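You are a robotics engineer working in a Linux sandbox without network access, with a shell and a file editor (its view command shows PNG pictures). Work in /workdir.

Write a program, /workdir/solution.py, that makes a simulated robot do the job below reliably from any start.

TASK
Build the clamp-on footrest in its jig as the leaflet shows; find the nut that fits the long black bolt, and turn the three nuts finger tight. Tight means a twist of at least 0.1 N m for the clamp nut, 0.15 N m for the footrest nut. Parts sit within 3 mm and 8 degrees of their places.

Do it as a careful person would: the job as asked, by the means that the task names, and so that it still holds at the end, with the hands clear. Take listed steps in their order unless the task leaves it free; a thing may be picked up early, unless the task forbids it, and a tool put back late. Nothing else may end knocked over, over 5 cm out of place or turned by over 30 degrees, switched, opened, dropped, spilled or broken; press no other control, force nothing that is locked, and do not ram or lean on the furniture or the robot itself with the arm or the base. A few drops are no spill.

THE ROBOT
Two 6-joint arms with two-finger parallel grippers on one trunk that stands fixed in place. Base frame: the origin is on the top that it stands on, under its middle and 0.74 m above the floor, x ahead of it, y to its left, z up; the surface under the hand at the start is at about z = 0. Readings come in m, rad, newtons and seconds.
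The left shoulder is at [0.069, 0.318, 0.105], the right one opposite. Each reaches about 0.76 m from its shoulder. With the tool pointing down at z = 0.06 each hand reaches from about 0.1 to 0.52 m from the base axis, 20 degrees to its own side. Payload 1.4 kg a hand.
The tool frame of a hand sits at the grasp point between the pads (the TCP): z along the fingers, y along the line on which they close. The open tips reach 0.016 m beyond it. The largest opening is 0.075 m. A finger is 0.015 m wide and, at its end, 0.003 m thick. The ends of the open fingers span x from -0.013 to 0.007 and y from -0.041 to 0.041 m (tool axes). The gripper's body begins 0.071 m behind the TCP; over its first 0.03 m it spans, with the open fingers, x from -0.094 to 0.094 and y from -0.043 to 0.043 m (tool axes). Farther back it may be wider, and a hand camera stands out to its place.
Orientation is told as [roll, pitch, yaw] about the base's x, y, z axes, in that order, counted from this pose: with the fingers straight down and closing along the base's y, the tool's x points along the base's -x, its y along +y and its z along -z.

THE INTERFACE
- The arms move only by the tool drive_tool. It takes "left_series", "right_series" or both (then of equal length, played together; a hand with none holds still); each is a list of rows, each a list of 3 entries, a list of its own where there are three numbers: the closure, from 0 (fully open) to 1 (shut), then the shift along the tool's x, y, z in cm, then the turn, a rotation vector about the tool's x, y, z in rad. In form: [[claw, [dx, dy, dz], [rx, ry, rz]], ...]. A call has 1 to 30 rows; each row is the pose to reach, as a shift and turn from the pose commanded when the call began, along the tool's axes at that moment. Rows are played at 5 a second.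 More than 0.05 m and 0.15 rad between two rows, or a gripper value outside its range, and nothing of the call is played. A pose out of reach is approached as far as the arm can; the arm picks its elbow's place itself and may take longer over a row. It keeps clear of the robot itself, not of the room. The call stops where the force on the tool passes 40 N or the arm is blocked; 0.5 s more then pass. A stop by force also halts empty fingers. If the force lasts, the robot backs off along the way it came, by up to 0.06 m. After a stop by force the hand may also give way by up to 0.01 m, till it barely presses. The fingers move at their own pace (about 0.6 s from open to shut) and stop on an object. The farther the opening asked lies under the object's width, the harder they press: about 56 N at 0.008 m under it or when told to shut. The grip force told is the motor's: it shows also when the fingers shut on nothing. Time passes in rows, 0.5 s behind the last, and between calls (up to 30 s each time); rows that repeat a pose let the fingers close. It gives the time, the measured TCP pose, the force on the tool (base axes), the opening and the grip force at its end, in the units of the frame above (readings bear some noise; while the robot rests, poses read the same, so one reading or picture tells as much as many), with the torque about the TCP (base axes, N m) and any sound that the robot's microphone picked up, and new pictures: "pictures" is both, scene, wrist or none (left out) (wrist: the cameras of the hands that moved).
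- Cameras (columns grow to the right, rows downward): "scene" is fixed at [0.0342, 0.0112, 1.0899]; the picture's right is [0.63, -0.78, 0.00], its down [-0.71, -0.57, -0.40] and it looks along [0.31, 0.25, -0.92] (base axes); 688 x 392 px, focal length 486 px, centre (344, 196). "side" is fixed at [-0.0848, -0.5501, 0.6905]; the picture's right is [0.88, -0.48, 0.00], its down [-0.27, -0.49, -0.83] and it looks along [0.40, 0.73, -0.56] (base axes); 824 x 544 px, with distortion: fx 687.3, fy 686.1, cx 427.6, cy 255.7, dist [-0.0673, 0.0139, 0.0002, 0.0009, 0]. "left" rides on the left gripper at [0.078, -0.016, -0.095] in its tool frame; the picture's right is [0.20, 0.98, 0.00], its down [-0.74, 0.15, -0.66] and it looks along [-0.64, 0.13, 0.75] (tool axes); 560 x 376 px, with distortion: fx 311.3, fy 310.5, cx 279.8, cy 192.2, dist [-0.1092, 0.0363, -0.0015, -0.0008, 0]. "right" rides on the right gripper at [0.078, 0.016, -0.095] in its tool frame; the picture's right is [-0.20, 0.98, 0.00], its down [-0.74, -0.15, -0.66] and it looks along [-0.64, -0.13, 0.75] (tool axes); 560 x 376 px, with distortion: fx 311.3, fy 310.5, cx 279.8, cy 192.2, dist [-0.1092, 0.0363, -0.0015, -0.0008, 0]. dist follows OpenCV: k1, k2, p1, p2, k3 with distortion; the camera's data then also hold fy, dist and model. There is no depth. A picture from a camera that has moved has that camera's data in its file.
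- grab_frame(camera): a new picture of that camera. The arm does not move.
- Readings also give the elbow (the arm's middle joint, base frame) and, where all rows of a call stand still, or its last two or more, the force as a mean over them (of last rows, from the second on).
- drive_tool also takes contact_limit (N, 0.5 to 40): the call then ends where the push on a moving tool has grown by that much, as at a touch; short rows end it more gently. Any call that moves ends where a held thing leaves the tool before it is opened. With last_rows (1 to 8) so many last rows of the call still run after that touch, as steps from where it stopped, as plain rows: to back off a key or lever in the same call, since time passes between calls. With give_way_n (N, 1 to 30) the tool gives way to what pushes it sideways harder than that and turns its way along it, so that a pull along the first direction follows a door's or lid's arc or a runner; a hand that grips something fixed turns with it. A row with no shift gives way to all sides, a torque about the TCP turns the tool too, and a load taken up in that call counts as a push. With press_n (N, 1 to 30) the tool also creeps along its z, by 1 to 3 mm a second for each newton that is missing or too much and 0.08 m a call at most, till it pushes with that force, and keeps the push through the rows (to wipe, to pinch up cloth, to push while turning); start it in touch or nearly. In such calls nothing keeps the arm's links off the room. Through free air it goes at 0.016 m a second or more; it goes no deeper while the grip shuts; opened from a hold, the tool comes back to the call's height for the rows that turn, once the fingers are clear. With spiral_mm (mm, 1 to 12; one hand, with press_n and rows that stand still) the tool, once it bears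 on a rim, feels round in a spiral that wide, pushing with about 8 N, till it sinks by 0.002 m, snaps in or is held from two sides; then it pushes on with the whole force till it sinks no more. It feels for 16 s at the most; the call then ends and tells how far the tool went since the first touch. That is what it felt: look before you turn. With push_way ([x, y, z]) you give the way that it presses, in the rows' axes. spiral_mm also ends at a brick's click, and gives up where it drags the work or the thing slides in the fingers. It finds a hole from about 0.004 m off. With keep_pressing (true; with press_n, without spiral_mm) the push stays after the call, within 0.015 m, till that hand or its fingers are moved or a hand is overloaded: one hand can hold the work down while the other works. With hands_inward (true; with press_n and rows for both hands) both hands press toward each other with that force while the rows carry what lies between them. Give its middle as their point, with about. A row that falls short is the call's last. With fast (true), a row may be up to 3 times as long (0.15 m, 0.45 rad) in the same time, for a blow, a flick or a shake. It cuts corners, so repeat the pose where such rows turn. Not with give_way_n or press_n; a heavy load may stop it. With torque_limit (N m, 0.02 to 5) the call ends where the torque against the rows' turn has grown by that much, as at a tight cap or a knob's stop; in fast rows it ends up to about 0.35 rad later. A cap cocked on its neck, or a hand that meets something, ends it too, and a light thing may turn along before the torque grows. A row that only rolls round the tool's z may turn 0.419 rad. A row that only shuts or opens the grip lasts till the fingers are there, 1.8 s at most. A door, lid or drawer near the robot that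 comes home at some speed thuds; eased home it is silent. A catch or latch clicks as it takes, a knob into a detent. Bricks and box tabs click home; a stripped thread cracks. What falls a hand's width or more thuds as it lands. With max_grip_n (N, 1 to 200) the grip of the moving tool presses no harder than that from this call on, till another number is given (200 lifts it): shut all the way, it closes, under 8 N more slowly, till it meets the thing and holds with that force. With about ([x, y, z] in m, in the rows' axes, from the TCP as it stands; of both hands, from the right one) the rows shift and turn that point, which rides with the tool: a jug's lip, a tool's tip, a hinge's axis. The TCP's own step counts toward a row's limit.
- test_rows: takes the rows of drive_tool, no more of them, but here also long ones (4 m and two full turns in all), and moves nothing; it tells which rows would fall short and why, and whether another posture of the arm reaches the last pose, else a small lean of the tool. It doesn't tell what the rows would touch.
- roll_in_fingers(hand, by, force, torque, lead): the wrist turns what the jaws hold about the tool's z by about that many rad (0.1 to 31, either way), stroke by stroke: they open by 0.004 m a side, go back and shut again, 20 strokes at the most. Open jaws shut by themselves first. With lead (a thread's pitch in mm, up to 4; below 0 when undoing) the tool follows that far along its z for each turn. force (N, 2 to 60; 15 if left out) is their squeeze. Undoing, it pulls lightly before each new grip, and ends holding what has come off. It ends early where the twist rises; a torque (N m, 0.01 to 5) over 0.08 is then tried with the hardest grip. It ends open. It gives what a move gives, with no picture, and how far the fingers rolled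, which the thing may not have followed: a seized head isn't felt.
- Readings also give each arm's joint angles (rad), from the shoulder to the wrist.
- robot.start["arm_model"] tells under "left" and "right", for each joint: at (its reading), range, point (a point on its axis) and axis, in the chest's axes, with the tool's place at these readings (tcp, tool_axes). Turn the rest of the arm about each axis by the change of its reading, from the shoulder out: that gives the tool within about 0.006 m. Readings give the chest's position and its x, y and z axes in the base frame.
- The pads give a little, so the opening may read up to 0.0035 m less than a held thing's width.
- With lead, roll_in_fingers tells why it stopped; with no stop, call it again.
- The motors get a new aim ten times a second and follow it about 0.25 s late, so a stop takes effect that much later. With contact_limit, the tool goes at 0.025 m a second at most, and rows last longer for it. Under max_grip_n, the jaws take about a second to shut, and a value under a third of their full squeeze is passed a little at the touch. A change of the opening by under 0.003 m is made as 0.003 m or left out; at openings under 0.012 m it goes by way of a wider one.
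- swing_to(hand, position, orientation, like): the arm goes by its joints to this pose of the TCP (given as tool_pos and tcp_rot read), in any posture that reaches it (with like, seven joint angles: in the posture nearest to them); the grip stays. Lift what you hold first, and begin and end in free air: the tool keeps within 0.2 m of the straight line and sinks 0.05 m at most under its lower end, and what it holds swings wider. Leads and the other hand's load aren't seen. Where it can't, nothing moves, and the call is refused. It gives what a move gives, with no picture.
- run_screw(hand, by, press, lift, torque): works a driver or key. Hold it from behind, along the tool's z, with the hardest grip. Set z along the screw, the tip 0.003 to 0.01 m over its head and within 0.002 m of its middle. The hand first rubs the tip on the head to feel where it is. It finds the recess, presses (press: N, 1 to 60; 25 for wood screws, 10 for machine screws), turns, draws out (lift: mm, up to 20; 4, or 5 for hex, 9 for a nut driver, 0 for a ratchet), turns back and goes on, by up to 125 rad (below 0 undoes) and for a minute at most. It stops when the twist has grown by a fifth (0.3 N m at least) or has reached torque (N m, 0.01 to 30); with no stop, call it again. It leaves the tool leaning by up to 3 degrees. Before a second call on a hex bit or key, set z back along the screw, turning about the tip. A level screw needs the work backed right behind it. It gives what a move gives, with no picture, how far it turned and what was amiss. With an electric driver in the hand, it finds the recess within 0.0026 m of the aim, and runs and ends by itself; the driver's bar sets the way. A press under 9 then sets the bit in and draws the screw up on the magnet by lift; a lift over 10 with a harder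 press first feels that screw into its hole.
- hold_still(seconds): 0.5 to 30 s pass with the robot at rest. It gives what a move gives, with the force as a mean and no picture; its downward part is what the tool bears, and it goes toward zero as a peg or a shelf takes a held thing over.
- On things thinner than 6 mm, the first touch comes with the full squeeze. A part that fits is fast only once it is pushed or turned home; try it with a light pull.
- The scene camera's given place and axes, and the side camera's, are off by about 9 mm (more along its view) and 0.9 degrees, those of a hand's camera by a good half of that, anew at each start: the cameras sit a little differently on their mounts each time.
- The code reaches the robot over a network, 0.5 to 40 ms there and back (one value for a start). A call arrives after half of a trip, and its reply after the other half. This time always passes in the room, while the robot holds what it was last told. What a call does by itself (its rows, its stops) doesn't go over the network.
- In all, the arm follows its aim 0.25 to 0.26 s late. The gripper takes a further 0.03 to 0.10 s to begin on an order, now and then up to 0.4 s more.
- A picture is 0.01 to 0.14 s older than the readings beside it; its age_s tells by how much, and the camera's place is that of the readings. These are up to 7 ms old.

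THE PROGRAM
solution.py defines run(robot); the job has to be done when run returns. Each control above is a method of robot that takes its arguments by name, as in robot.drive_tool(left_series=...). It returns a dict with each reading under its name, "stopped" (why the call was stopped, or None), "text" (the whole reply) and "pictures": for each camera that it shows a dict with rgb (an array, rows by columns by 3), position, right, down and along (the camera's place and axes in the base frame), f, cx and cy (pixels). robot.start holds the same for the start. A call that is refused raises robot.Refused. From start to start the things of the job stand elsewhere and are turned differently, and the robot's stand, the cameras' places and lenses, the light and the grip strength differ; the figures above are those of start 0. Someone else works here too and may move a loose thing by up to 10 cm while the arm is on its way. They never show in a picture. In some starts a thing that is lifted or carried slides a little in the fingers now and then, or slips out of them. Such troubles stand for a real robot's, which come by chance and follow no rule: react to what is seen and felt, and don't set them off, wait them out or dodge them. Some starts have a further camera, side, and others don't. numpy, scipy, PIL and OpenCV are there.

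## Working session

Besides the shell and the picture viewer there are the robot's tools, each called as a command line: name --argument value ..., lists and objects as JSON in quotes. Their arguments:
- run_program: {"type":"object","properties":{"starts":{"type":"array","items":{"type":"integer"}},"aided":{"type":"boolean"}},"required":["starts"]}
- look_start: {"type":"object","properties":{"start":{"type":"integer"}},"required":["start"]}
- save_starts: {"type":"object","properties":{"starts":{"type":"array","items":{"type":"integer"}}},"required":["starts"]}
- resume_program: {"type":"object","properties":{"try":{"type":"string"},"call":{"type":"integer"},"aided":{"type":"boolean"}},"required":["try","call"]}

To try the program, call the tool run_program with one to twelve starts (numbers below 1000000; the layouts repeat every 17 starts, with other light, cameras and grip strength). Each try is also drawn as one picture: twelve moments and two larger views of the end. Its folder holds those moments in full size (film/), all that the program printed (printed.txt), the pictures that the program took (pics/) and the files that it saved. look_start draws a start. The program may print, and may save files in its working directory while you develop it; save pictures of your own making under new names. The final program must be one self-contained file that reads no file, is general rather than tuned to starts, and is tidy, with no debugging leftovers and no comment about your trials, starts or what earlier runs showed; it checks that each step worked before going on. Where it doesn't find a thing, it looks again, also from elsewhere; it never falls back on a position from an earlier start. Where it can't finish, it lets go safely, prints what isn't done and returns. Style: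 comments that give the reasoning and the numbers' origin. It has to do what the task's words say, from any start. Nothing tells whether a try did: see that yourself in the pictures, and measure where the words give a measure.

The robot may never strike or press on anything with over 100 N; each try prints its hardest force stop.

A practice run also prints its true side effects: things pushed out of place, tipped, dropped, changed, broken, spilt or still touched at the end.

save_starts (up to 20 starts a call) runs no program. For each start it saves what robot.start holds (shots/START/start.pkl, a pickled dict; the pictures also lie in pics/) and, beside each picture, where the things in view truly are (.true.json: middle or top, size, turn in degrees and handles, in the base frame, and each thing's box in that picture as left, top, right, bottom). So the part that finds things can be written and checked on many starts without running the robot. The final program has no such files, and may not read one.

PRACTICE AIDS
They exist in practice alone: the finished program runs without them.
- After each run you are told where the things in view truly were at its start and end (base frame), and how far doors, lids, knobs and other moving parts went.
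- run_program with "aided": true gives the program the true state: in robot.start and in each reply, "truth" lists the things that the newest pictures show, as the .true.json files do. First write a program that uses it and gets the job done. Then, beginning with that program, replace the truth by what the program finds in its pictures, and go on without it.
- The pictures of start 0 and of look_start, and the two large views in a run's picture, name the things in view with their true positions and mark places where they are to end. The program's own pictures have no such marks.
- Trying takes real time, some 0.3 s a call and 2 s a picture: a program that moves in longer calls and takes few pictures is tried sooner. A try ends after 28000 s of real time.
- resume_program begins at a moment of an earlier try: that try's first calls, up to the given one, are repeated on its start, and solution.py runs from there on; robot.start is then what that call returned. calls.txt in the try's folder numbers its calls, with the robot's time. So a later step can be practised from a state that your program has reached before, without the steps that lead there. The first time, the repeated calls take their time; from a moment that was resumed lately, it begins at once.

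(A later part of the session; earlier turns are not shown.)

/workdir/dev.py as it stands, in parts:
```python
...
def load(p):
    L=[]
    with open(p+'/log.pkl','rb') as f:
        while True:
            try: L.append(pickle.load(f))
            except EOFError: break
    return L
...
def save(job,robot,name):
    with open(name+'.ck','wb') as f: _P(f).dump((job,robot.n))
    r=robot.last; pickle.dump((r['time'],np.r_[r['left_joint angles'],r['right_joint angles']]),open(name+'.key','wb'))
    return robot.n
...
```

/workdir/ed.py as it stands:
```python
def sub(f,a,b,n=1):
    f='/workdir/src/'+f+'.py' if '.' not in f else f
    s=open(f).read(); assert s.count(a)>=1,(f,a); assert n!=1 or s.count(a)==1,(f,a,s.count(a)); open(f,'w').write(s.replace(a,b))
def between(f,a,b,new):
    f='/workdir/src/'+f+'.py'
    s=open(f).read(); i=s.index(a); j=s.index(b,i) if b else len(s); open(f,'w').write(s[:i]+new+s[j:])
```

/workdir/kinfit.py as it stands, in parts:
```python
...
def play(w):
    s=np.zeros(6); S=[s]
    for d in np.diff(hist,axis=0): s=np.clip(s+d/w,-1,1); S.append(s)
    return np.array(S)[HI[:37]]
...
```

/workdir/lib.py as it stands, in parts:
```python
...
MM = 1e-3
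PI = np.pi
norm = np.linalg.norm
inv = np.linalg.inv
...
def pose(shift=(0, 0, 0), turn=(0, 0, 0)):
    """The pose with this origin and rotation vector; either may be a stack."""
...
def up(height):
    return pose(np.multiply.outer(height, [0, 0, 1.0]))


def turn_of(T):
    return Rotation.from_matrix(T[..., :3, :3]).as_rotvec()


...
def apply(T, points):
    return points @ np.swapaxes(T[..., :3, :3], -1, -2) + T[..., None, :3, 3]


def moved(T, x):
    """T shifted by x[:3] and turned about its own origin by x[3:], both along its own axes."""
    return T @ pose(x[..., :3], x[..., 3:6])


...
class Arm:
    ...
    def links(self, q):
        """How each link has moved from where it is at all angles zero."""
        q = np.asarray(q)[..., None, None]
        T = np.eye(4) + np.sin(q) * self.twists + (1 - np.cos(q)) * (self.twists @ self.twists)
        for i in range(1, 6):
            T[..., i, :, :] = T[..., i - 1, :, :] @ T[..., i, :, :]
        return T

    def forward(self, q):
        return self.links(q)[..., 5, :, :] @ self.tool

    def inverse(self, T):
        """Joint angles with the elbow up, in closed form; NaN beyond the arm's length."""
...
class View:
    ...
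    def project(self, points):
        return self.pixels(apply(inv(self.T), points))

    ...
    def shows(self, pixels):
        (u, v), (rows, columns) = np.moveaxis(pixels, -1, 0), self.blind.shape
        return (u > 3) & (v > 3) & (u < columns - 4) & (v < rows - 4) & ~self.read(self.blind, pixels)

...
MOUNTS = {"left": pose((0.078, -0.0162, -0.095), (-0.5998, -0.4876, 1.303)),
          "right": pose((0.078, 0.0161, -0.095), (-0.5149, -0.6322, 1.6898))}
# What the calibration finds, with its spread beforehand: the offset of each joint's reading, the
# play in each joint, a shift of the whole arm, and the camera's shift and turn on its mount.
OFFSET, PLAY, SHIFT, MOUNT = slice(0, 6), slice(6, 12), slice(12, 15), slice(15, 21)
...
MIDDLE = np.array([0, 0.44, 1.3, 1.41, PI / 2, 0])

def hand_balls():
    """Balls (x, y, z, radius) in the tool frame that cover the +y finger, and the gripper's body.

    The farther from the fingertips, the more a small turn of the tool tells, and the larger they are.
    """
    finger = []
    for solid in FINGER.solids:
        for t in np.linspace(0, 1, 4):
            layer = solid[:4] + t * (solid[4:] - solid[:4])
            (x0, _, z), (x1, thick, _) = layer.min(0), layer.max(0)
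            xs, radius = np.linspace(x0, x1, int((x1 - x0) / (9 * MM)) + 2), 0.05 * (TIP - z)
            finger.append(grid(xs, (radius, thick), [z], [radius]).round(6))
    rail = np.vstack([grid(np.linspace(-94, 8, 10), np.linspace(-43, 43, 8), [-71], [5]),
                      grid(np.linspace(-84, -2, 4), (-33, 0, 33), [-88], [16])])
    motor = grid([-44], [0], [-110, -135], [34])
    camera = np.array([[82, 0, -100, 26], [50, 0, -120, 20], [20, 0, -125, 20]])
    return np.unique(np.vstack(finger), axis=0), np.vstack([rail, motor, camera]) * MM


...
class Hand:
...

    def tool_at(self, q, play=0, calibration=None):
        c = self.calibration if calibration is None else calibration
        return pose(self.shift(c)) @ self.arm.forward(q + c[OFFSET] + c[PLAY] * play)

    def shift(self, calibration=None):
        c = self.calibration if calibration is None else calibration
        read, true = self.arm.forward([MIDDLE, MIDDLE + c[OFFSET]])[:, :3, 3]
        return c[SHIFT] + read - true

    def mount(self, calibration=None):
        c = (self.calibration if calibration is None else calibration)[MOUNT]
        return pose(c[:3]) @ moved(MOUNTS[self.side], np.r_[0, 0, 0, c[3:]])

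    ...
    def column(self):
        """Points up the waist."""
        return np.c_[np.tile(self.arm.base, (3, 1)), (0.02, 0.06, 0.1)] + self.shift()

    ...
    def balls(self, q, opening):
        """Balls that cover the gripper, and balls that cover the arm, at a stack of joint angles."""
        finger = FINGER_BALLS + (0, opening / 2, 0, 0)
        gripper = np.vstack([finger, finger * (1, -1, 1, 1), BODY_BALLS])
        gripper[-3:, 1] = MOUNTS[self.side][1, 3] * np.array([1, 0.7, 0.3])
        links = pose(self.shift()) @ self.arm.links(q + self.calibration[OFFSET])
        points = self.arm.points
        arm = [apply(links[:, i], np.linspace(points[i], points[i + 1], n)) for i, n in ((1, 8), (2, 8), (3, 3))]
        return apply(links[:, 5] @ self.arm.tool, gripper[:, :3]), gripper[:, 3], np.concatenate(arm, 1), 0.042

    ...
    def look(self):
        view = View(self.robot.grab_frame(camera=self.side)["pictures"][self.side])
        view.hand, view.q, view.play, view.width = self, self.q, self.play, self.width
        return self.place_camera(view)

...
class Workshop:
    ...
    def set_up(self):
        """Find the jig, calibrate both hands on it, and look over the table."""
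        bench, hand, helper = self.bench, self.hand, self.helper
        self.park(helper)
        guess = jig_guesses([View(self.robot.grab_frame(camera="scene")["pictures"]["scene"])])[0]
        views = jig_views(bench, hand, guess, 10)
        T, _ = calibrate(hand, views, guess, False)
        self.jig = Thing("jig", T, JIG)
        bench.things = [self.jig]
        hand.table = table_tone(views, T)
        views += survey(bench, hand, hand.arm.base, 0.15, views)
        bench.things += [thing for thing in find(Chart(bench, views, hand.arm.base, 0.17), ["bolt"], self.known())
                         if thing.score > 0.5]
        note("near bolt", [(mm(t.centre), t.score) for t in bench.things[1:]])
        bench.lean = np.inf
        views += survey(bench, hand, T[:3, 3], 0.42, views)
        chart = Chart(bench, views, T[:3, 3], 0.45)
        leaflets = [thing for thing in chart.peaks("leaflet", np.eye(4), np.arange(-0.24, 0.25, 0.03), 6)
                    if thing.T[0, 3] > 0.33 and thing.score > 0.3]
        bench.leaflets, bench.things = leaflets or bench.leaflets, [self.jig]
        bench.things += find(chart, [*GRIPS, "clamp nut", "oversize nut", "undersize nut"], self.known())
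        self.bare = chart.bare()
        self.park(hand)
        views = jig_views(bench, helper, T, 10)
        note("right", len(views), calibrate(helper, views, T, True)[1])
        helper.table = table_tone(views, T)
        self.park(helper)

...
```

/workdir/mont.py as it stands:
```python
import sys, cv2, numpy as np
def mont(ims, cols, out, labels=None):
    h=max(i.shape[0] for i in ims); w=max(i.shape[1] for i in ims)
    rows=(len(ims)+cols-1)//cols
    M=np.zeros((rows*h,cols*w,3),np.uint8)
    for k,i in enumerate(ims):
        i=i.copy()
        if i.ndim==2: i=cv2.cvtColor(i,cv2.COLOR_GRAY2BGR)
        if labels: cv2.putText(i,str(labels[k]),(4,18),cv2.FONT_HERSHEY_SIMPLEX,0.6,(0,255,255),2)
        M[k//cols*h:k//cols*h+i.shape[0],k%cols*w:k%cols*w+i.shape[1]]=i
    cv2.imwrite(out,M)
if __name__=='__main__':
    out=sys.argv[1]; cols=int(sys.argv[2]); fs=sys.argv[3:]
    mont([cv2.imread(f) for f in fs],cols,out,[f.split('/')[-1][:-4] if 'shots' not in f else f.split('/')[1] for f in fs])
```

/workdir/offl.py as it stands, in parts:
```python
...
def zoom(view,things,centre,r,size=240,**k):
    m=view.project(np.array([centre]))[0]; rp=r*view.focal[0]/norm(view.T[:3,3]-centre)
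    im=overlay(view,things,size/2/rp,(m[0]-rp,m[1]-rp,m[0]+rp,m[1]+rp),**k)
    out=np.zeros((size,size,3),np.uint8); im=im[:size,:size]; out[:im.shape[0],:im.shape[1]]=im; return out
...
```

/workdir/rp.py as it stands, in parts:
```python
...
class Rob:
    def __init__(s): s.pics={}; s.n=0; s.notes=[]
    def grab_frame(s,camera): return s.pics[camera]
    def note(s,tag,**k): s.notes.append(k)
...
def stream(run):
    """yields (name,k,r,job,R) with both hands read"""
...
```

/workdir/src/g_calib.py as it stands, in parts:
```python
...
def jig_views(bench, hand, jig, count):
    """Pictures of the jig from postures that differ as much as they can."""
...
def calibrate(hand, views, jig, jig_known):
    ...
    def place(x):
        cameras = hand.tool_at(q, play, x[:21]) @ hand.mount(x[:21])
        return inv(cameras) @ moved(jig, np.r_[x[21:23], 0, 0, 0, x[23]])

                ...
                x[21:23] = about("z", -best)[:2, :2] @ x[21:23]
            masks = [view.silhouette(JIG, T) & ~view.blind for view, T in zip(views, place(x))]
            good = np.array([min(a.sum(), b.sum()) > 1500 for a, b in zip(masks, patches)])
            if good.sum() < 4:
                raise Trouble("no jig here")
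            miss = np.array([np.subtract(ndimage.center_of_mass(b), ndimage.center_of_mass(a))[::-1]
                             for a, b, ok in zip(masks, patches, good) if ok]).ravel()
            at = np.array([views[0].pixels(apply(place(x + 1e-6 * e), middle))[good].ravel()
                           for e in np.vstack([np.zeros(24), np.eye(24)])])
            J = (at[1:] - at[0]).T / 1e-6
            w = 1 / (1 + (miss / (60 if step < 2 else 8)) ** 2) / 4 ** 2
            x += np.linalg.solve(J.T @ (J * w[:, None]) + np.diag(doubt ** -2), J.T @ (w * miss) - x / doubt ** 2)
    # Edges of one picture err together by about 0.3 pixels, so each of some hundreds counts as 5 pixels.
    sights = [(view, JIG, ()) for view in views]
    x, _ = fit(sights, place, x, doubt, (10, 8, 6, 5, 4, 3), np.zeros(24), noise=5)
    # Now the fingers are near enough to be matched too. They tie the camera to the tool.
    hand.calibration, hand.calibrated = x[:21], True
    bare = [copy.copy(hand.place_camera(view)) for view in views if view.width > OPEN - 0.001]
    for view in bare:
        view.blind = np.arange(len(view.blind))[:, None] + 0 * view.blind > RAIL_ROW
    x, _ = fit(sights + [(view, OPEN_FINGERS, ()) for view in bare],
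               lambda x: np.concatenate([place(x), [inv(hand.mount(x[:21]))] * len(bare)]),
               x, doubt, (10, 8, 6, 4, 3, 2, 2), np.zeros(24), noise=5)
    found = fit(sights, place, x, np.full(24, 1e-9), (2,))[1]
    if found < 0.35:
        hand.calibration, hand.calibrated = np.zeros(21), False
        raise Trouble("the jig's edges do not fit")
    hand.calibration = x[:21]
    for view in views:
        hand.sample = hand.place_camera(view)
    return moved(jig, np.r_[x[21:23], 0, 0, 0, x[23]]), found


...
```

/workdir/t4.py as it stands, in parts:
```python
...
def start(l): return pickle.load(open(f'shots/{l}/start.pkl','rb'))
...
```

```bash
cd /workdir; cat > k2.py <<'E'
from offl import *
from scipy.optimize import least_squares
def grav(arm,q):
    L=arm.links(q); P=apply(L,arm.points[:,None])[:,:,0]; A=np.einsum('niab,ib->nia',L[:,:,:3,:3],arm.axes); T=L[:,5]@arm.tool
    com=[(P[:,1]+P[:,2])/2,(P[:,2]+P[:,3])/2,P[:,4],P[:,5],apply(T,np.array([[-.03,0,-.08]]))[:,0]]; m=[1.47,.98,.47,.4,.7]
    return np.array([sum((A[:,j]*np.cross(c-P[:,j],[0,0,-9.81*mm])).sum(1) for c,mm,f in zip(com,m,[1,2,3,4,5]) if f>=j) for j in range(6)]).T
class D:
    def __init__(s,f):
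        s.arm,s.c0,O=pickle.load(open(f,'rb')); s.name=f[7:-4]
        for k in('q','play','C','H','jig','n'): setattr(s,k,np.array([o[k] for o in O]))
        cov=inv(s.H+np.diag([1/.02**2]*3+[1/.1**2]*3))+np.diag([.0002**2]*3+[.0007**2]*3); s.W=np.linalg.cholesky(inv(cov)).transpose(0,2,1)
        s.g=grav(s.arm,s.q); s.g0=grav(s.arm,MIDDLE[None])
    def cams(s,p):
        z=np.zeros(6); dq=p['off']+p.get('play',z)*s.play+p.get('grav',z)*(s.g-s.g0)+p.get('gain',z)*(s.q-MIDDLE)+p.get('sq',z)*(s.q-MIDDLE)**2+p.get('s2',z)*np.sin(2*s.q)+p.get('c2',z)*np.cos(2*s.q)
        a,b=s.arm.forward([MIDDLE,MIDDLE+p['off']])[:,:3,3]; T=s.arm.forward(s.q+dq)
        if 'geo' in p:
            L=s.arm.links(s.q+dq); g=p['geo'].reshape(5,6)*np.r_[.3,.3,.3,1,1,1]; T=np.eye(4)
            for i in range(6):
                T=T@(L[:,i] if i==0 else inv(L[:,i-1])@L[:,i])
                if i<5: c=pose(s.arm.points[i+1]); T=T@c@pose(g[i,:3],g[i,3:])@inv(c)
            T=T@s.arm.tool
        B=pose(np.r_[s.arm.base,0]); T=B@pose(turn=np.r_[p.get('tilt',z)[:2],0])@inv(B)@T
        return pose(p['shift']+a-b)@T@pose(p['mount'][:3])@moved(MOUNTS['left'],np.r_[0,0,0,p['mount'][3:]])
    def delta(s,p):
        E=inv(s.C@up(.16))@s.cams(p)@up(.16); return np.c_[E[:,:3,3],turn_of(E)]
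PR=dict(off=np.array([.03,.03,.03,.1,.1,.1]),shift=np.full(3,.01),mount=np.array([.01]*3+[.02]*3),play=np.full(6,.005),grav=np.full(6,.02),gain=np.full(6,.02),sq=np.full(6,.02),s2=np.full(6,.02),c2=np.full(6,.02),tilt=np.full(2,.02),geo=np.full(30,.01))
def solve(d,keys,use=None):
    keys=['off','shift','mount']+keys; sd=np.concatenate([PR[k] for k in keys]); cut=np.cumsum([len(PR[k]) for k in keys])[:-1]
    un=lambda x:dict(zip(keys,np.split(x*sd,cut))); use=np.ones(len(d.q),bool) if use is None else use
    f=lambda x:np.r_[np.einsum('nab,nb->na',d.W,d.delta(un(x)))[use].ravel(),x]
    r=least_squares(f,np.zeros(len(sd)),loss='soft_l1',max_nfev=15); return un(r.x),r.cost*2
DS=[D(f) for f in sorted(glob.glob('v/cams_*.pkl'))]
if __name__=='__main__':
  for keys in eval(sys.argv[1]):
    S=[solve(d,keys) for d in DS if len(d.q)>60]; print(keys,np.round([c/len(d.q) for (p,c),d in zip(S,[d for d in DS if len(d.q)>60])],1))
    for k in keys[-1:]+sys.argv[2:]:
        if k!='geo': A=np.array([p[k] for p,c in S])*1000; print('    ',k,A.mean(0),'+-',A.std(0))
E
time python3 k2.py "[[],['play'],['play','tilt'],['play','grav'],['play','gain'],['play','gain','sq'],['play','geo'],['play','gain','sq','s2','c2']]"
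```

```text
[] [16.9 11.6 11.2 10.1 11.4 11.8 12.6]
['play'] [14.6  8.8  7.8  8.   9.   9.9 10. ]
     play [-2.9  -0.02 -0.56 -1.22 -0.86 -0.78] +- [0.27 0.4  0.35 0.19 0.18 0.28]
['play', 'tilt'] [8.4 5.3 6.2 6.7 6.3 8.  9.6]
     tilt [  1.44 -11.37] +- [4.35 3.22]
['play', 'grav'] [12.4  7.9  6.8  7.   7.2  8.8  7.9]
     grav [  0.     1.05  -1.14   6.3    0.33 -11.33] +- [ 0.    0.28  1.35  2.99  5.07 24.83]
['play', 'gain'] [12.6  7.9  6.7  7.1  7.4  8.6  7.8]
     gain [-0.13  7.34 -0.51 -7.06  2.57 -0.16] +- [1.13 3.16 1.33 2.87 2.53 0.17]
['play', 'gain', 'sq'] [12.3  7.6  6.4  6.9  6.9  8.1  7.2]
     sq [  0.72  -0.57  -0.03 -17.3    0.91  -0.2 ] +- [1.94 3.32 2.58 9.21 1.2  0.29]
['play', 'geo'] [9.7 7.5 6.2 6.6 6.5 8.2 7.5]
['play', 'gain', 'sq', 's2', 'c2'] [12.   7.4  5.6  6.6  6.6  7.7  6.4]
     c2 [  0.4   -7.53  -4.28 -12.03  -1.07   0.04] +- [2.7  6.74 4.54 8.01 4.18 0.66]
real	0m14.965s
user	0m28.358s
sys	0m0.164s
```

```bash
cd /workdir; python3 k2.py "[['play','tilt']]" off shift mount play; python3 k2.py "[['play','tilt','grav'],['play','tilt','gain'],['play','tilt','geo'],['play','tilt','grav','gain'],['play','tilt','grav','geo'],['play','tilt','gain','sq','s2','c2']]" tilt; python3 - <<'E'
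from k2 import *
for d in DS:
    p,c=solve(d,['play','tilt','grav']); print(d.name,len(d.q),'%.1f'%(c/len(d.q)),p['tilt']*1000,p['grav']*1000,p['shift']*1000,d.arm.base*1000,d.arm.points[1]*1000)
s=pickle.load(open('shots/3/start.pkl','rb')); print(s['arm_model']['left'],s['chest axes'])
E
```

```text
['play', 'tilt'] [8.4 5.3 6.2 6.7 6.3 8.  9.6]
     tilt [  1.44 -11.37] +- [4.35 3.22]
     off [ -2.05   5.26   0.29 -25.28  -3.59  -6.28] +- [ 8.18  3.05  3.39 38.74 38.18 65.2 ]
     shift [ 1.31  0.47 -5.21] +- [0.36 0.72 1.01]
     mount [ 0.95  1.41 -3.64 -0.05  2.77  1.65] +- [3.07 1.75 3.01 5.6  4.04 4.61]
     play [-2.89 -0.09 -0.55 -1.2  -1.2  -0.76] +- [0.19 0.43 0.36 0.3  0.18 0.24]
['play', 'tilt', 'grav'] [7.8 4.1 5.1 5.9 5.3 6.8 7.4]
     grav [ 0.    0.8  -0.55  7.15  9.01 -3.33] +- [ 0.    0.15  1.47  1.47  1.91 11.35]
     tilt [  0.71 -11.9 ] +- [4.25 2.96]
['play', 'tilt', 'gain'] [8.  4.2 5.2 6.  5.5 6.7 7.5]
     gain [ 0.07  4.83 -1.09 -9.77 -3.14 -0.26] +- [0.78 0.68 1.1  2.25 1.43 0.24]
     tilt [  0.96 -11.63] +- [4.16 3.34]
['play', 'tilt', 'geo'] [6.4 4.3 5.2 6.  5.3 7.  7.4]
     tilt [ 0.41 -9.34] +- [3.46 3.62]
['play', 'tilt', 'grav', 'gain'] [7.7 3.9 4.8 5.7 5.2 6.5 7.2]
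     gain [ 0.04 27.17 -0.49  1.66  4.6  -0.23] +- [ 0.92 14.58  1.14  4.23  1.87  0.25]
     tilt [  0.75 -11.81] +- [4.24 2.99]
['play', 'tilt', 'grav', 'geo'] [6.2 3.9 4.7 5.7 5.  6.6 6.7]
     tilt [  0.02 -11.56] +- [2.97 3.29]
['play', 'tilt', 'gain', 'sq', 's2', 'c2'] [7.1 3.7 4.2 5.5 4.8 5.9 6.2]
     c2 [ 0.77 -8.59 -4.53 -9.77 -1.5   0.1 ] +- [2.61 6.77 2.61 7.3  5.38 1.02]
     tilt [  1.08 -11.06] +- [4.01 3.43]
018_start29 80 7.8 [  9.78 -11.44] [ 0.    0.67 -3.43  8.92  5.26 -0.42] [ 0.92  1.38 -4.57] [ 59.8 300. ] [ 79.8 300.  105. ]
018_start30 106 4.1 [ -2.16 -15.56] [-0.    0.88 -0.13  7.51 10.29  4.41] [ 2.03  0.48 -5.4 ] [ 60.  299.9] [ 80.01 299.9  104.9 ]
018_start31 105 5.1 [  0.35 -12.96] [0.   0.71 0.04 8.4  9.53 6.  ] [ 1.93  0.83 -4.85] [ 60.1 300. ] [ 80.1 300.  105.2]
018_start32 39 3.3 [ -1.14 -13.88] [ 0.    0.88  5.94 -4.65  6.02 -0.43] [ 1.58  0.51 -5.42] [ 60. 300.] [ 80.  300.  104.8]
018_start33 107 5.9 [ 0.9  -8.18] [ 0.    0.57 -1.47  8.01 11.08  1.7 ] [ 1.06  1.11 -3.2 ] [ 60.  300.3] [ 80.  300.3 104.9]
018_start34 97 5.3 [  1.49 -15.51] [ 0.    0.85 -0.96  7.09  7.13 -6.58] [ 1.57 -0.1  -5.78] [ 60.2 300. ] [ 80.19 300.   105.2 ]
018_start35 106 6.8 [ -0.25 -12.19] [0.   0.89 0.82 4.43 9.68 1.18] [ 1.35  0.12 -4.29] [ 60. 300.] [ 79.99 300.   105.1 ]
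018_start36 116 7.4 [-5.14 -7.48] [  0.     1.05   1.3    5.66  10.11 -29.61] [ 1.63 -0.58 -3.43] [ 60.1 300.1] [ 80.1 300.1 105.1]
019_start37 31 5.0 [ -0.69 -19.32] [-0.    0.36  4.82  1.6  15.   12.27] [ 1.43  0.53 -4.24] [ 60.1 299.8] [ 80.09 299.8  104.9 ]
019_start38 28 4.5 [ -3.96 -15.58] [ 0.    1.38 -1.61  6.87 15.52 -5.68] [ 1.49  0.07 -5.15] [ 60.  300.1] [ 80.  300.1 105. ]
019_start39 28 8.5 [  5.85 -20.23] [ -0.     0.87   3.57   5.11  13.4  -16.57] [ 2.7   0.61 -5.07] [ 59.9 300. ] [ 79.89 300.   105.  ]
019_start40 28 7.1 [-3.3  -6.82] [ 0.    1.1   2.69  3.07  9.46 -1.84] [ 0.89  0.27 -2.4 ] [ 59.8 300.1] [ 79.8 300.1 105. ]
{'at': [-1.08943, 0.38624, 0.0, 1.42332, 1.33343, 1.58109, -1.0725], 'range': [[-2.58309, 3.01942], [-1.53589, 2.05949], [0.0, 0.0], [0.03491, 3.05433], [-1.53589, 1.53589], [0.03491, 3.10669], [-2.05949, 2.05949]], 'point': [[0.06, 0.3, -0.0409], [0.0693, 0.3177, 0.0], [0.0693, 0.3177, 0.0], [0.1153, 0.4059, 0.2446], [0.2321, 0.6294, 0.245], [0.2503, 0.6644, 0.1709], [0.2317, 0.6295, 0.1357]], 'axis': [[0.0, 0.0, -1.0], [-0.8864, 0.463, 0.0], [0.0, 0.0, 0.0], [-0.8864, 0.463, 0.0], [-0.8864, 0.463, 0.0], [0.463, 0.8864, -0.0014], [0.0099, -0.0035, 0.9999]], 'slides': [False, False, False, False, False, False, False], 'tcp': [0.1864, 0.6292, 0.0051], 'tool_axes': [[-0.9998, -0.0169, 0.0098], [-0.0168, 0.9999, 0.0037], [-0.0099, 0.0035, -0.9999]]} [[1.0, 0.0, 0.0], [0.0, 1.0, 0.0], [0.0, 0.0, 1.0]]
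```

```bash
cd /workdir; cat > k3.py <<'E'
from k2 import *
def sag(q,K):
    a,b,p=q[...,1],q[...,1]+q[...,2],q[...,1:4].sum(-1); u,f,h=np.sin(a),np.sin(b),np.sin(p)*np.sin(q[...,4]); z=0*a
    return np.stack([z,K[0]*(u+.63*f+.25*h),K[1]*(f+.4*h),K[2]*h,-K[3]*np.cos(p)*np.cos(q[...,4]),z],-1)
def delta(d,p,K,kab=None):
    dq=p['off']+sag(d.q,K)+K[4:10]*d.play; a,b=d.arm.forward([MIDDLE,MIDDLE+p['off']+sag(MIDDLE,K)])[:,:3,3]
    C=pose(a+p['shift'],np.r_[p['tilt'],0])@pose(-b)@d.arm.forward(d.q+dq)@pose(p['mount'][:3])@moved(MOUNTS['left'],np.r_[0,0,0,p['mount'][3:]])
    E=inv(d.C@up(.16))@C@up(.16); return np.c_[E[:,:3,3],turn_of(E)]
keys=['off','shift','mount','tilt']; cut=np.cumsum([len(PR[k]) for k in keys])[:-1]; SD=np.concatenate([PR[k] for k in keys])
un=lambda x:dict(zip(keys,np.split(x,cut)))
def resid(d,x,K,use=slice(None)): return np.einsum('nab,nb->na',d.W,delta(d,un(x),K))[use].ravel()
if __name__=='__main__':
    n=len(SD); m=len(DS); S=np.zeros((sum(6*len(d.q)+n for d in DS),10+m*n),bool); S[:,:10]=1; i=0
    for j,d in enumerate(DS): S[i:i+6*len(d.q)+n,10+j*n:10+j*n+n]=1; i+=6*len(d.q)+n
    f=lambda x:np.concatenate([np.r_[resid(d,y*SD,x[:10]*.01),y] for d,y in zip(DS,x[10:].reshape(m,n))])
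    r=least_squares(f,np.zeros(10+m*n),jac=lambda x:__import__('scipy.optimize._numdiff',fromlist=['x']).approx_derivative(f,x,sparsity=S).toarray(),loss='soft_l1',max_nfev=14)
    K=r.x[:10]*.01; X=r.x[10:].reshape(m,n)*SD; print('K',K*1000,'cost',r.cost*2/sum(len(d.q) for d in DS)); print(X*1000); print(X.mean(0)*1000); print(X.std(0)*1000)
    pickle.dump((K,X),open('v/K.pkl','wb'))
    A=np.c_[np.ones(m),X[:,3:5]]
    for j in (0,1,2,6,7,8,15,16): c=np.linalg.lstsq(A,X[:,j],rcond=None)[0]; print(j,c*(1000,100,100),(X[:,j]-A@c).std()*1000)
E
time python3 k3.py
```

```text
K [ 5.9   1.08  6.31  1.61 -2.75 -0.2  -0.45 -0.85 -1.07 -0.58] cost 6.761099694814501
[[ -19.61   -6.06   -1.81  -62.2   -70.99 -134.41   -0.64    0.27   -1.43    5.89    3.03   -7.79    5.43   -0.47    4.24    9.46   -9.28]
 [   6.09   -0.51    3.07   13.44   25.22    0.74   -0.01    0.89   -1.15   -3.03    0.39   -3.1    -5.53    1.74    1.68   -3.91  -11.39]
 [  -2.89   -1.85    0.02   -2.5    -6.    -30.34    0.03    0.78   -1.33    2.42    4.58   -1.43   -1.96   -0.22   -1.56    1.11   -8.87]
 [   0.54   -0.51   -0.21  -30.69    0.5    40.82    0.12    0.38    0.36    3.27    3.26   -6.33   -6.16   -0.79   -5.15    2.79   -9.13]
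 [   2.19   -4.75   -2.57  -55.3    -1.23   10.49   -0.04    0.85   -1.4     2.87   -0.6    -4.12    6.74   10.77    9.18    2.66   -5.45]
 [  -8.12   -3.24    0.36    3.78  -29.92   18.97   -0.54   -0.1    -0.79   -3.08    2.37    2.93    3.63    1.99   -0.58   -0.52  -10.79]
 [  -0.28   -3.05    5.46   10.56   -1.55  -12.76   -0.12    0.16   -0.94   -0.54    0.22   -5.25   -4.02    6.18    6.01   -1.76   -8.82]
 [   5.43   -5.56    1.56  -84.58   59.85  100.81    0.63    0.1    -1.36    1.96   -0.07   -1.92   -5.81   -0.73   -6.08   -3.41   -5.05]
 [ -10.29    0.13    1.64   36.31  -36.58  -32.42   -0.47    0.52    0.08   -1.04    4.35   -1.43   -4.01    0.46   -0.47   -0.55   -6.8 ]
 [   9.25   -1.49   -0.22   -0.92   37.29  -34.89   -0.19    0.73   -0.06   -0.23   -0.55    0.75   -4.35    2.86    4.88    0.28   -4.55]
 [ -14.16   -3.16   -0.45  -11.61  -51.57   47.3     0.66   -0.08    0.13   -2.32   -2.54   -0.73   -4.13   -1.87   -2.31    2.69   -6.1 ]
 [   9.14   -6.83    2.02   40.4    35.55   54.56    0.13    0.97   -0.99    1.76    0.62    3.32    4.63    2.05   -1.42   -1.99   -3.83]]
[ -1.89  -3.07   0.74 -11.94  -3.29   2.4   -0.04   0.46  -0.74   0.66   1.25  -2.09  -1.3    1.83   0.7    0.57  -7.5 ]
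[ 8.96  2.23  2.09 37.32 37.32 56.91  0.39  0.37  0.65  2.69  2.12  3.3   4.69  3.4   4.41  3.46  2.42]
0 [-0.71  3.57 22.95] 2.3056405605543144
1 [-2.79  2.42 -0.32] 2.0303457716265396
2 [1.15 2.91 2.06] 1.6125729156379636
6 [-0.05 -0.25  0.46] 0.33452077782100814
7 [0.51 0.31 0.43] 0.31326004266944146
8 [-0.68  0.6  -0.3 ] 0.5958518727473856
15 [-0.13 -4.01 -6.75] 1.8594931727664565
16 [-7.48 -0.46  2.52] 2.2194277296690434
real	0m6.658s
user	0m9.028s
sys	0m0.130s
```

```bash
cd /workdir; sed -i 's/max_nfev=14/max_nfev=60/' k3.py; python3 k3.py | head -1; cat > k4.py <<'E'
from k3 import *
K,X=pickle.load(open('v/K.pkl','rb'))
def cv(K,sd,mean,nfit=10):
    out=[]
    for d in DS:
        use=np.arange(len(d.q))<nfit
        r=least_squares(lambda y:np.r_[resid(d,mean+y*sd,K,use),y],np.zeros(len(sd)),loss='soft_l1'); x=mean+r.x*sd
        e=delta(d,un(x),K); cov=inv(d.H+np.diag([1/.02**2]*3+[1/.1**2]*3)); good=(np.trace(cov[:,:3,:3],0,1,2)<.0011**2)&(np.arange(len(d.q))>=10)
        w=np.einsum('nab,nb->na',d.C[:,:3,:3],e[:,:3])[good]; out.append(w*1000)
    A=np.vstack(out); return len(A),np.sqrt((A**2).mean(0)),np.percentile(abs(A),95,axis=0),np.array([np.sqrt((o[:,2]**2).mean()) for o in out])
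sd=np.r_[.015,.007,.01,[.1]*3,[.003]*3,[.004]*3,[.005]*3,1e-6,1e-6]; K0=K*np.r_[0,0,0,0,[1]*6]
print('old',*cv(K0,sd,np.zeros(17)))
sd=np.r_[.015,.003,.003,[.1]*3,[.001]*3,[.003]*3,[.005]*3,.004,.003]; mean=np.zeros(17); mean[[1,8,16]]=-.003,-.0007,-.0075
print('new',*cv(K,sd,mean)); print('new30',*cv(K,sd,mean,28)); print('all',*cv(K,sd,mean,999))
E
python3 k4.py
```

```text
K [ 7.05 -4.07 12.1   5.08 -2.74 -0.4  -0.46 -0.66 -1.02 -0.71] cost 6.292868039494136
old 286 [1.72 1.77 1.14] [3.21 3.35 2.14] [1.63 1.76 0.91 0.52 0.67 0.92 1.22 1.01 1.55 0.95 0.93 0.36]
new 286 [0.94 1.22 0.9 ] [1.76 2.72 1.71] [0.92 0.63 0.93 0.54 0.89 0.72 0.86 1.21 0.23 0.49 0.29 0.51]
new30 286 [0.73 0.76 0.69] [1.33 1.55 1.26] [0.69 0.5  0.83 0.23 0.58 0.69 0.72 0.74 0.32 0.42 0.37 0.59]
all 286 [0.59 0.63 0.6 ] [1.03 1.35 1.12] [0.74 0.44 0.46 0.21 0.57 0.66 0.67 0.65 0.36 0.42 0.37 0.59]
```

```bash
cd /workdir; cat > k5.py <<'E'
from k3 import *
n=len(SD); m=len(DS)
def joint(expand,k):
    x=np.zeros(k); X=np.zeros((m,n))
    for it in range(12):
        Hs=[]; Hk=np.eye(k)/.05**2; gk=-x/.05**2; cost=0
        for d,y in zip(DS,X):
            f=lambda z:resid(d,z[k:],expand(z[:k])); z=np.r_[x,y]; r=f(z); J=np.array([f(z+1e-6*e)-r for e in np.eye(k+n)]).T/1e-6
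            w=1/np.sqrt(1+r**2); cost+=(2*(np.sqrt(1+r**2)-1)).sum(); H=J.T@(J*w[:,None]); g=-J.T@(w*r); H[k:,k:]+=np.diag(SD**-2); g[k:]-=y/SD**2
            A=inv(H[k:,k:]); Hk+=H[:k,:k]-H[:k,k:]@A@H[k:,:k]; gk+=g[:k]-H[:k,k:]@A@g[k:]; Hs.append((A,H[k:,:k],g[k:]))
        s=np.linalg.solve(Hk,gk); x+=s
        for y,(A,B,g) in zip(X,Hs): y+=A@(g-B@s)
    print('K',expand(x)*1000,'cost %.2f'%(cost/sum(len(d.q) for d in DS))); print(X.mean(0)*1000); print(X.std(0)*1000); return expand(x),X
joint(lambda x:x,10)
K,X=joint(lambda x:np.r_[x[0],.63*x[0],x[1:]],9); pickle.dump((K,X),open('v/K.pkl','wb'))
E
python3 k5.py
```

```text
K [ 7.05 -4.07 12.09  5.07 -2.74 -0.4  -0.46 -0.66 -1.02 -0.71] cost 6.27
[ -1.82   0.57   7.07 -13.97  -3.48   2.71  -0.17   0.44  -0.22   0.71   1.17  -1.18  -1.67   2.03   0.9    0.07 -12.98]
[ 9.51  5.7   3.25 39.52 37.47 56.72  0.42  0.38  0.57  2.59  2.27  3.45  6.    3.53  4.7   3.77  4.1 ]
K [ 6.54  4.12  8.75  5.21 -2.77 -0.14 -0.41 -0.69 -1.06 -0.7 ] cost 6.35
[ -1.76   1.46   0.31 -15.43  -3.43   2.77  -0.19   0.44  -0.05   0.71   1.17  -1.1   -1.75   2.01   0.89   0.05 -13.34]
[ 9.5   5.53  3.98 40.19 37.49 56.71  0.43  0.4   0.62  2.59  2.26  3.44  5.94  3.53  4.7   3.8   4.11]
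```

```bash
cd /workdir; python3 - <<'E'
from ed import *
between('e_hand','# What the calibration finds','def hand_balls','''# What the calibration finds, with its spread beforehand: the offset of each joint's reading, a shift
# and a tilt of the whole arm, and the camera's shift and turn on its mount.
OFFSET, SHIFT, TILT, MOUNT = slice(0, 6), slice(6, 9), slice(9, 11), slice(11, 17)
CALIBRATION_DOUBT = np.r_[0.012, 0.006, 0.005, [0.08] * 3, [0.001] * 3, [0.005] * 2, [0.0035] * 3, [0.005] * 3]
# The fingertips are only millimetres from where they are read although they are turned by degrees, so
# shift and tilt are counted at the TCP in this posture, in the middle of the arm's range.
MIDDLE = np.array([0, 0.44, 1.3, 1.41, PI / 2, 0])


def bend(q, play):
    """What the readings miss of each joint's angle: its sag under the levers beyond it, and its play.

    The factors belong to this make of arm; they were fitted to some hundred pictures of known things.
    """
    upper, fore, pitch = np.moveaxis(np.cumsum(q[..., 1:4], -1), -1, 0)
    hand, none = np.sin(pitch) * np.sin(q[..., 4]), 0 * pitch
    sag = [none, 6.5 * np.sin(upper) + 4.1 * np.sin(fore) + 1.6 * hand, 4.1 * np.sin(fore) + 1.6 * hand, 8.8 * hand,
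           -5.2 * np.cos(pitch) * np.cos(q[..., 4]), none]
    return (np.stack(sag, -1) - play * np.array([2.8, 0.1, 0.4, 0.7, 1.1, 0.7])) / 1000


''')
between('e_hand','    def tool_at(','    def mount(','''    def tool_at(self, q, play=0, calibration=None):
        c = self.calibration if calibration is None else calibration
        return self.stand(c) @ self.arm.forward(q + c[OFFSET] + bend(q, play))

    def stand(self, c):
        """The shift and tilt of the whole arm. The readings lean back by 0.013 rad against its sag."""
        read, true = self.arm.forward([MIDDLE, MIDDLE + c[OFFSET] + bend(MIDDLE, 0)])[:, :3, 3]
        return pose(read + c[SHIFT], np.r_[c[TILT] - (0, 0.013), 0]) @ pose(-true)

''')
sub('e_hand','np.c_[np.tile(self.arm.base, (3, 1)), (0.02, 0.06, 0.1)] + self.shift()','apply(self.stand(self.calibration), np.c_[np.tile(self.arm.base, (3, 1)), (0.02, 0.06, 0.1)])')
sub('e_hand','''        c = self.calibration
        return self.arm.inverse(pose(-self.shift()) @ T) - c[OFFSET] - c[PLAY] * self.play
''','''        q = self.arm.inverse(inv(self.stand(self.calibration)) @ T) - self.calibration[OFFSET]
        return q - bend(q, self.play)
''')
sub('e_hand','links = pose(self.shift()) @ self.arm.links(q + self.calibration[OFFSET])','links = self.stand(self.calibration) @ self.arm.links(q + self.calibration[OFFSET] + bend(q, 0))')
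sub('e_hand','np.zeros(21)','np.zeros(17)')
s=open('src/g_calib.py').read()
s=s.replace('x[:21]','x[:17]').replace('x[21:23]','x[17:19]').replace('x[:23]','x[:19]').replace('x[23]','x[19]').replace('np.zeros(24)','np.zeros(20)').replace('np.eye(24)','np.eye(20)').replace('np.full(24,','np.full(20,').replace('np.zeros(21)','np.zeros(17)')
open('src/g_calib.py','w').write(s)
sub('j_work','views = jig_views(bench, hand, guess, 10)','views = jig_views(bench, hand, guess, 14)')
E
grep -n "shift()\|PLAY\|\b2[134]\b" src/[e-k]*.py | head
```

```text
src/e_hand.py:54:    (-4, 26, -4, 28), (-22, 32, -42, 40), (-66, 24, -78, 42), (-8, 24, -82, 36), (-44, 0, -122, 42), (66, 8, -110, 46))]) * MM
src/e_hand.py:57:GUARDED = np.array([(7, 42, 11, 0), (-5, 38, -23, 14), (-3, 53, -62, 12), (-54, 47, -58, 17), (82, 18, -114, 16)]) * MM
src/f_plan.py:22:        self.leaflets = [Thing("leaflet", pose((0.39, y, 0))) for y in (-0.63, -0.21, 0.21, 0.63)]
src/h_find.py:79:    LEVELS = np.array([2, 6, 12, 24, 45, 65, 95]) * MM
src/h_find.py:112:        clear = ndimage.minimum_filter(ndimage.uniform_filter(self.shares[0, ..., BARE], 5), 21, mode="constant") > 0.5
src/i_grip.py:32:    for pitch in np.arange(-1.2, 1.21, 0.1):
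src/j_work.py:48:        leaflets = [thing for thing in chart.peaks("leaflet", np.eye(4), np.arange(-0.24, 0.25, 0.03), 6)
src/k_job.py:188:                a = np.linspace(0, 4 * PI, 21)[:-1]
```

```bash
cd /workdir; cat > t19.py <<'E'
from rp import *
# zooms of all left views (call range) on a point
run=glob.glob('runs/'+sys.argv[1])[0]; ims=[]
for a,b,p in eval(sys.argv[2]):
  for n,k,r,job,R in stream(run):
    if n=='grab_frame' and k['camera']=='left' and a<=r['_n']<=b:
        v=job.hand.look(); P=np.array(p)*MM
        if v.shows(v.project(P[None]))[0] and norm(v.T[:3,3]-P)<.3: ims.append(zoom(v,[],P,.025,200)); cv2.putText(ims[-1],'%d %.2f'%(r['_n'],norm(v.T[:3,3]-P)),(2,12),0,.45,(0,0,255))
save(ims[:18],6)
E
python3 t19.py 021_start38 "[(733,745,(332,-130,5)),(800,830,(402,-8,5))]"
```

```text
(no output)
```

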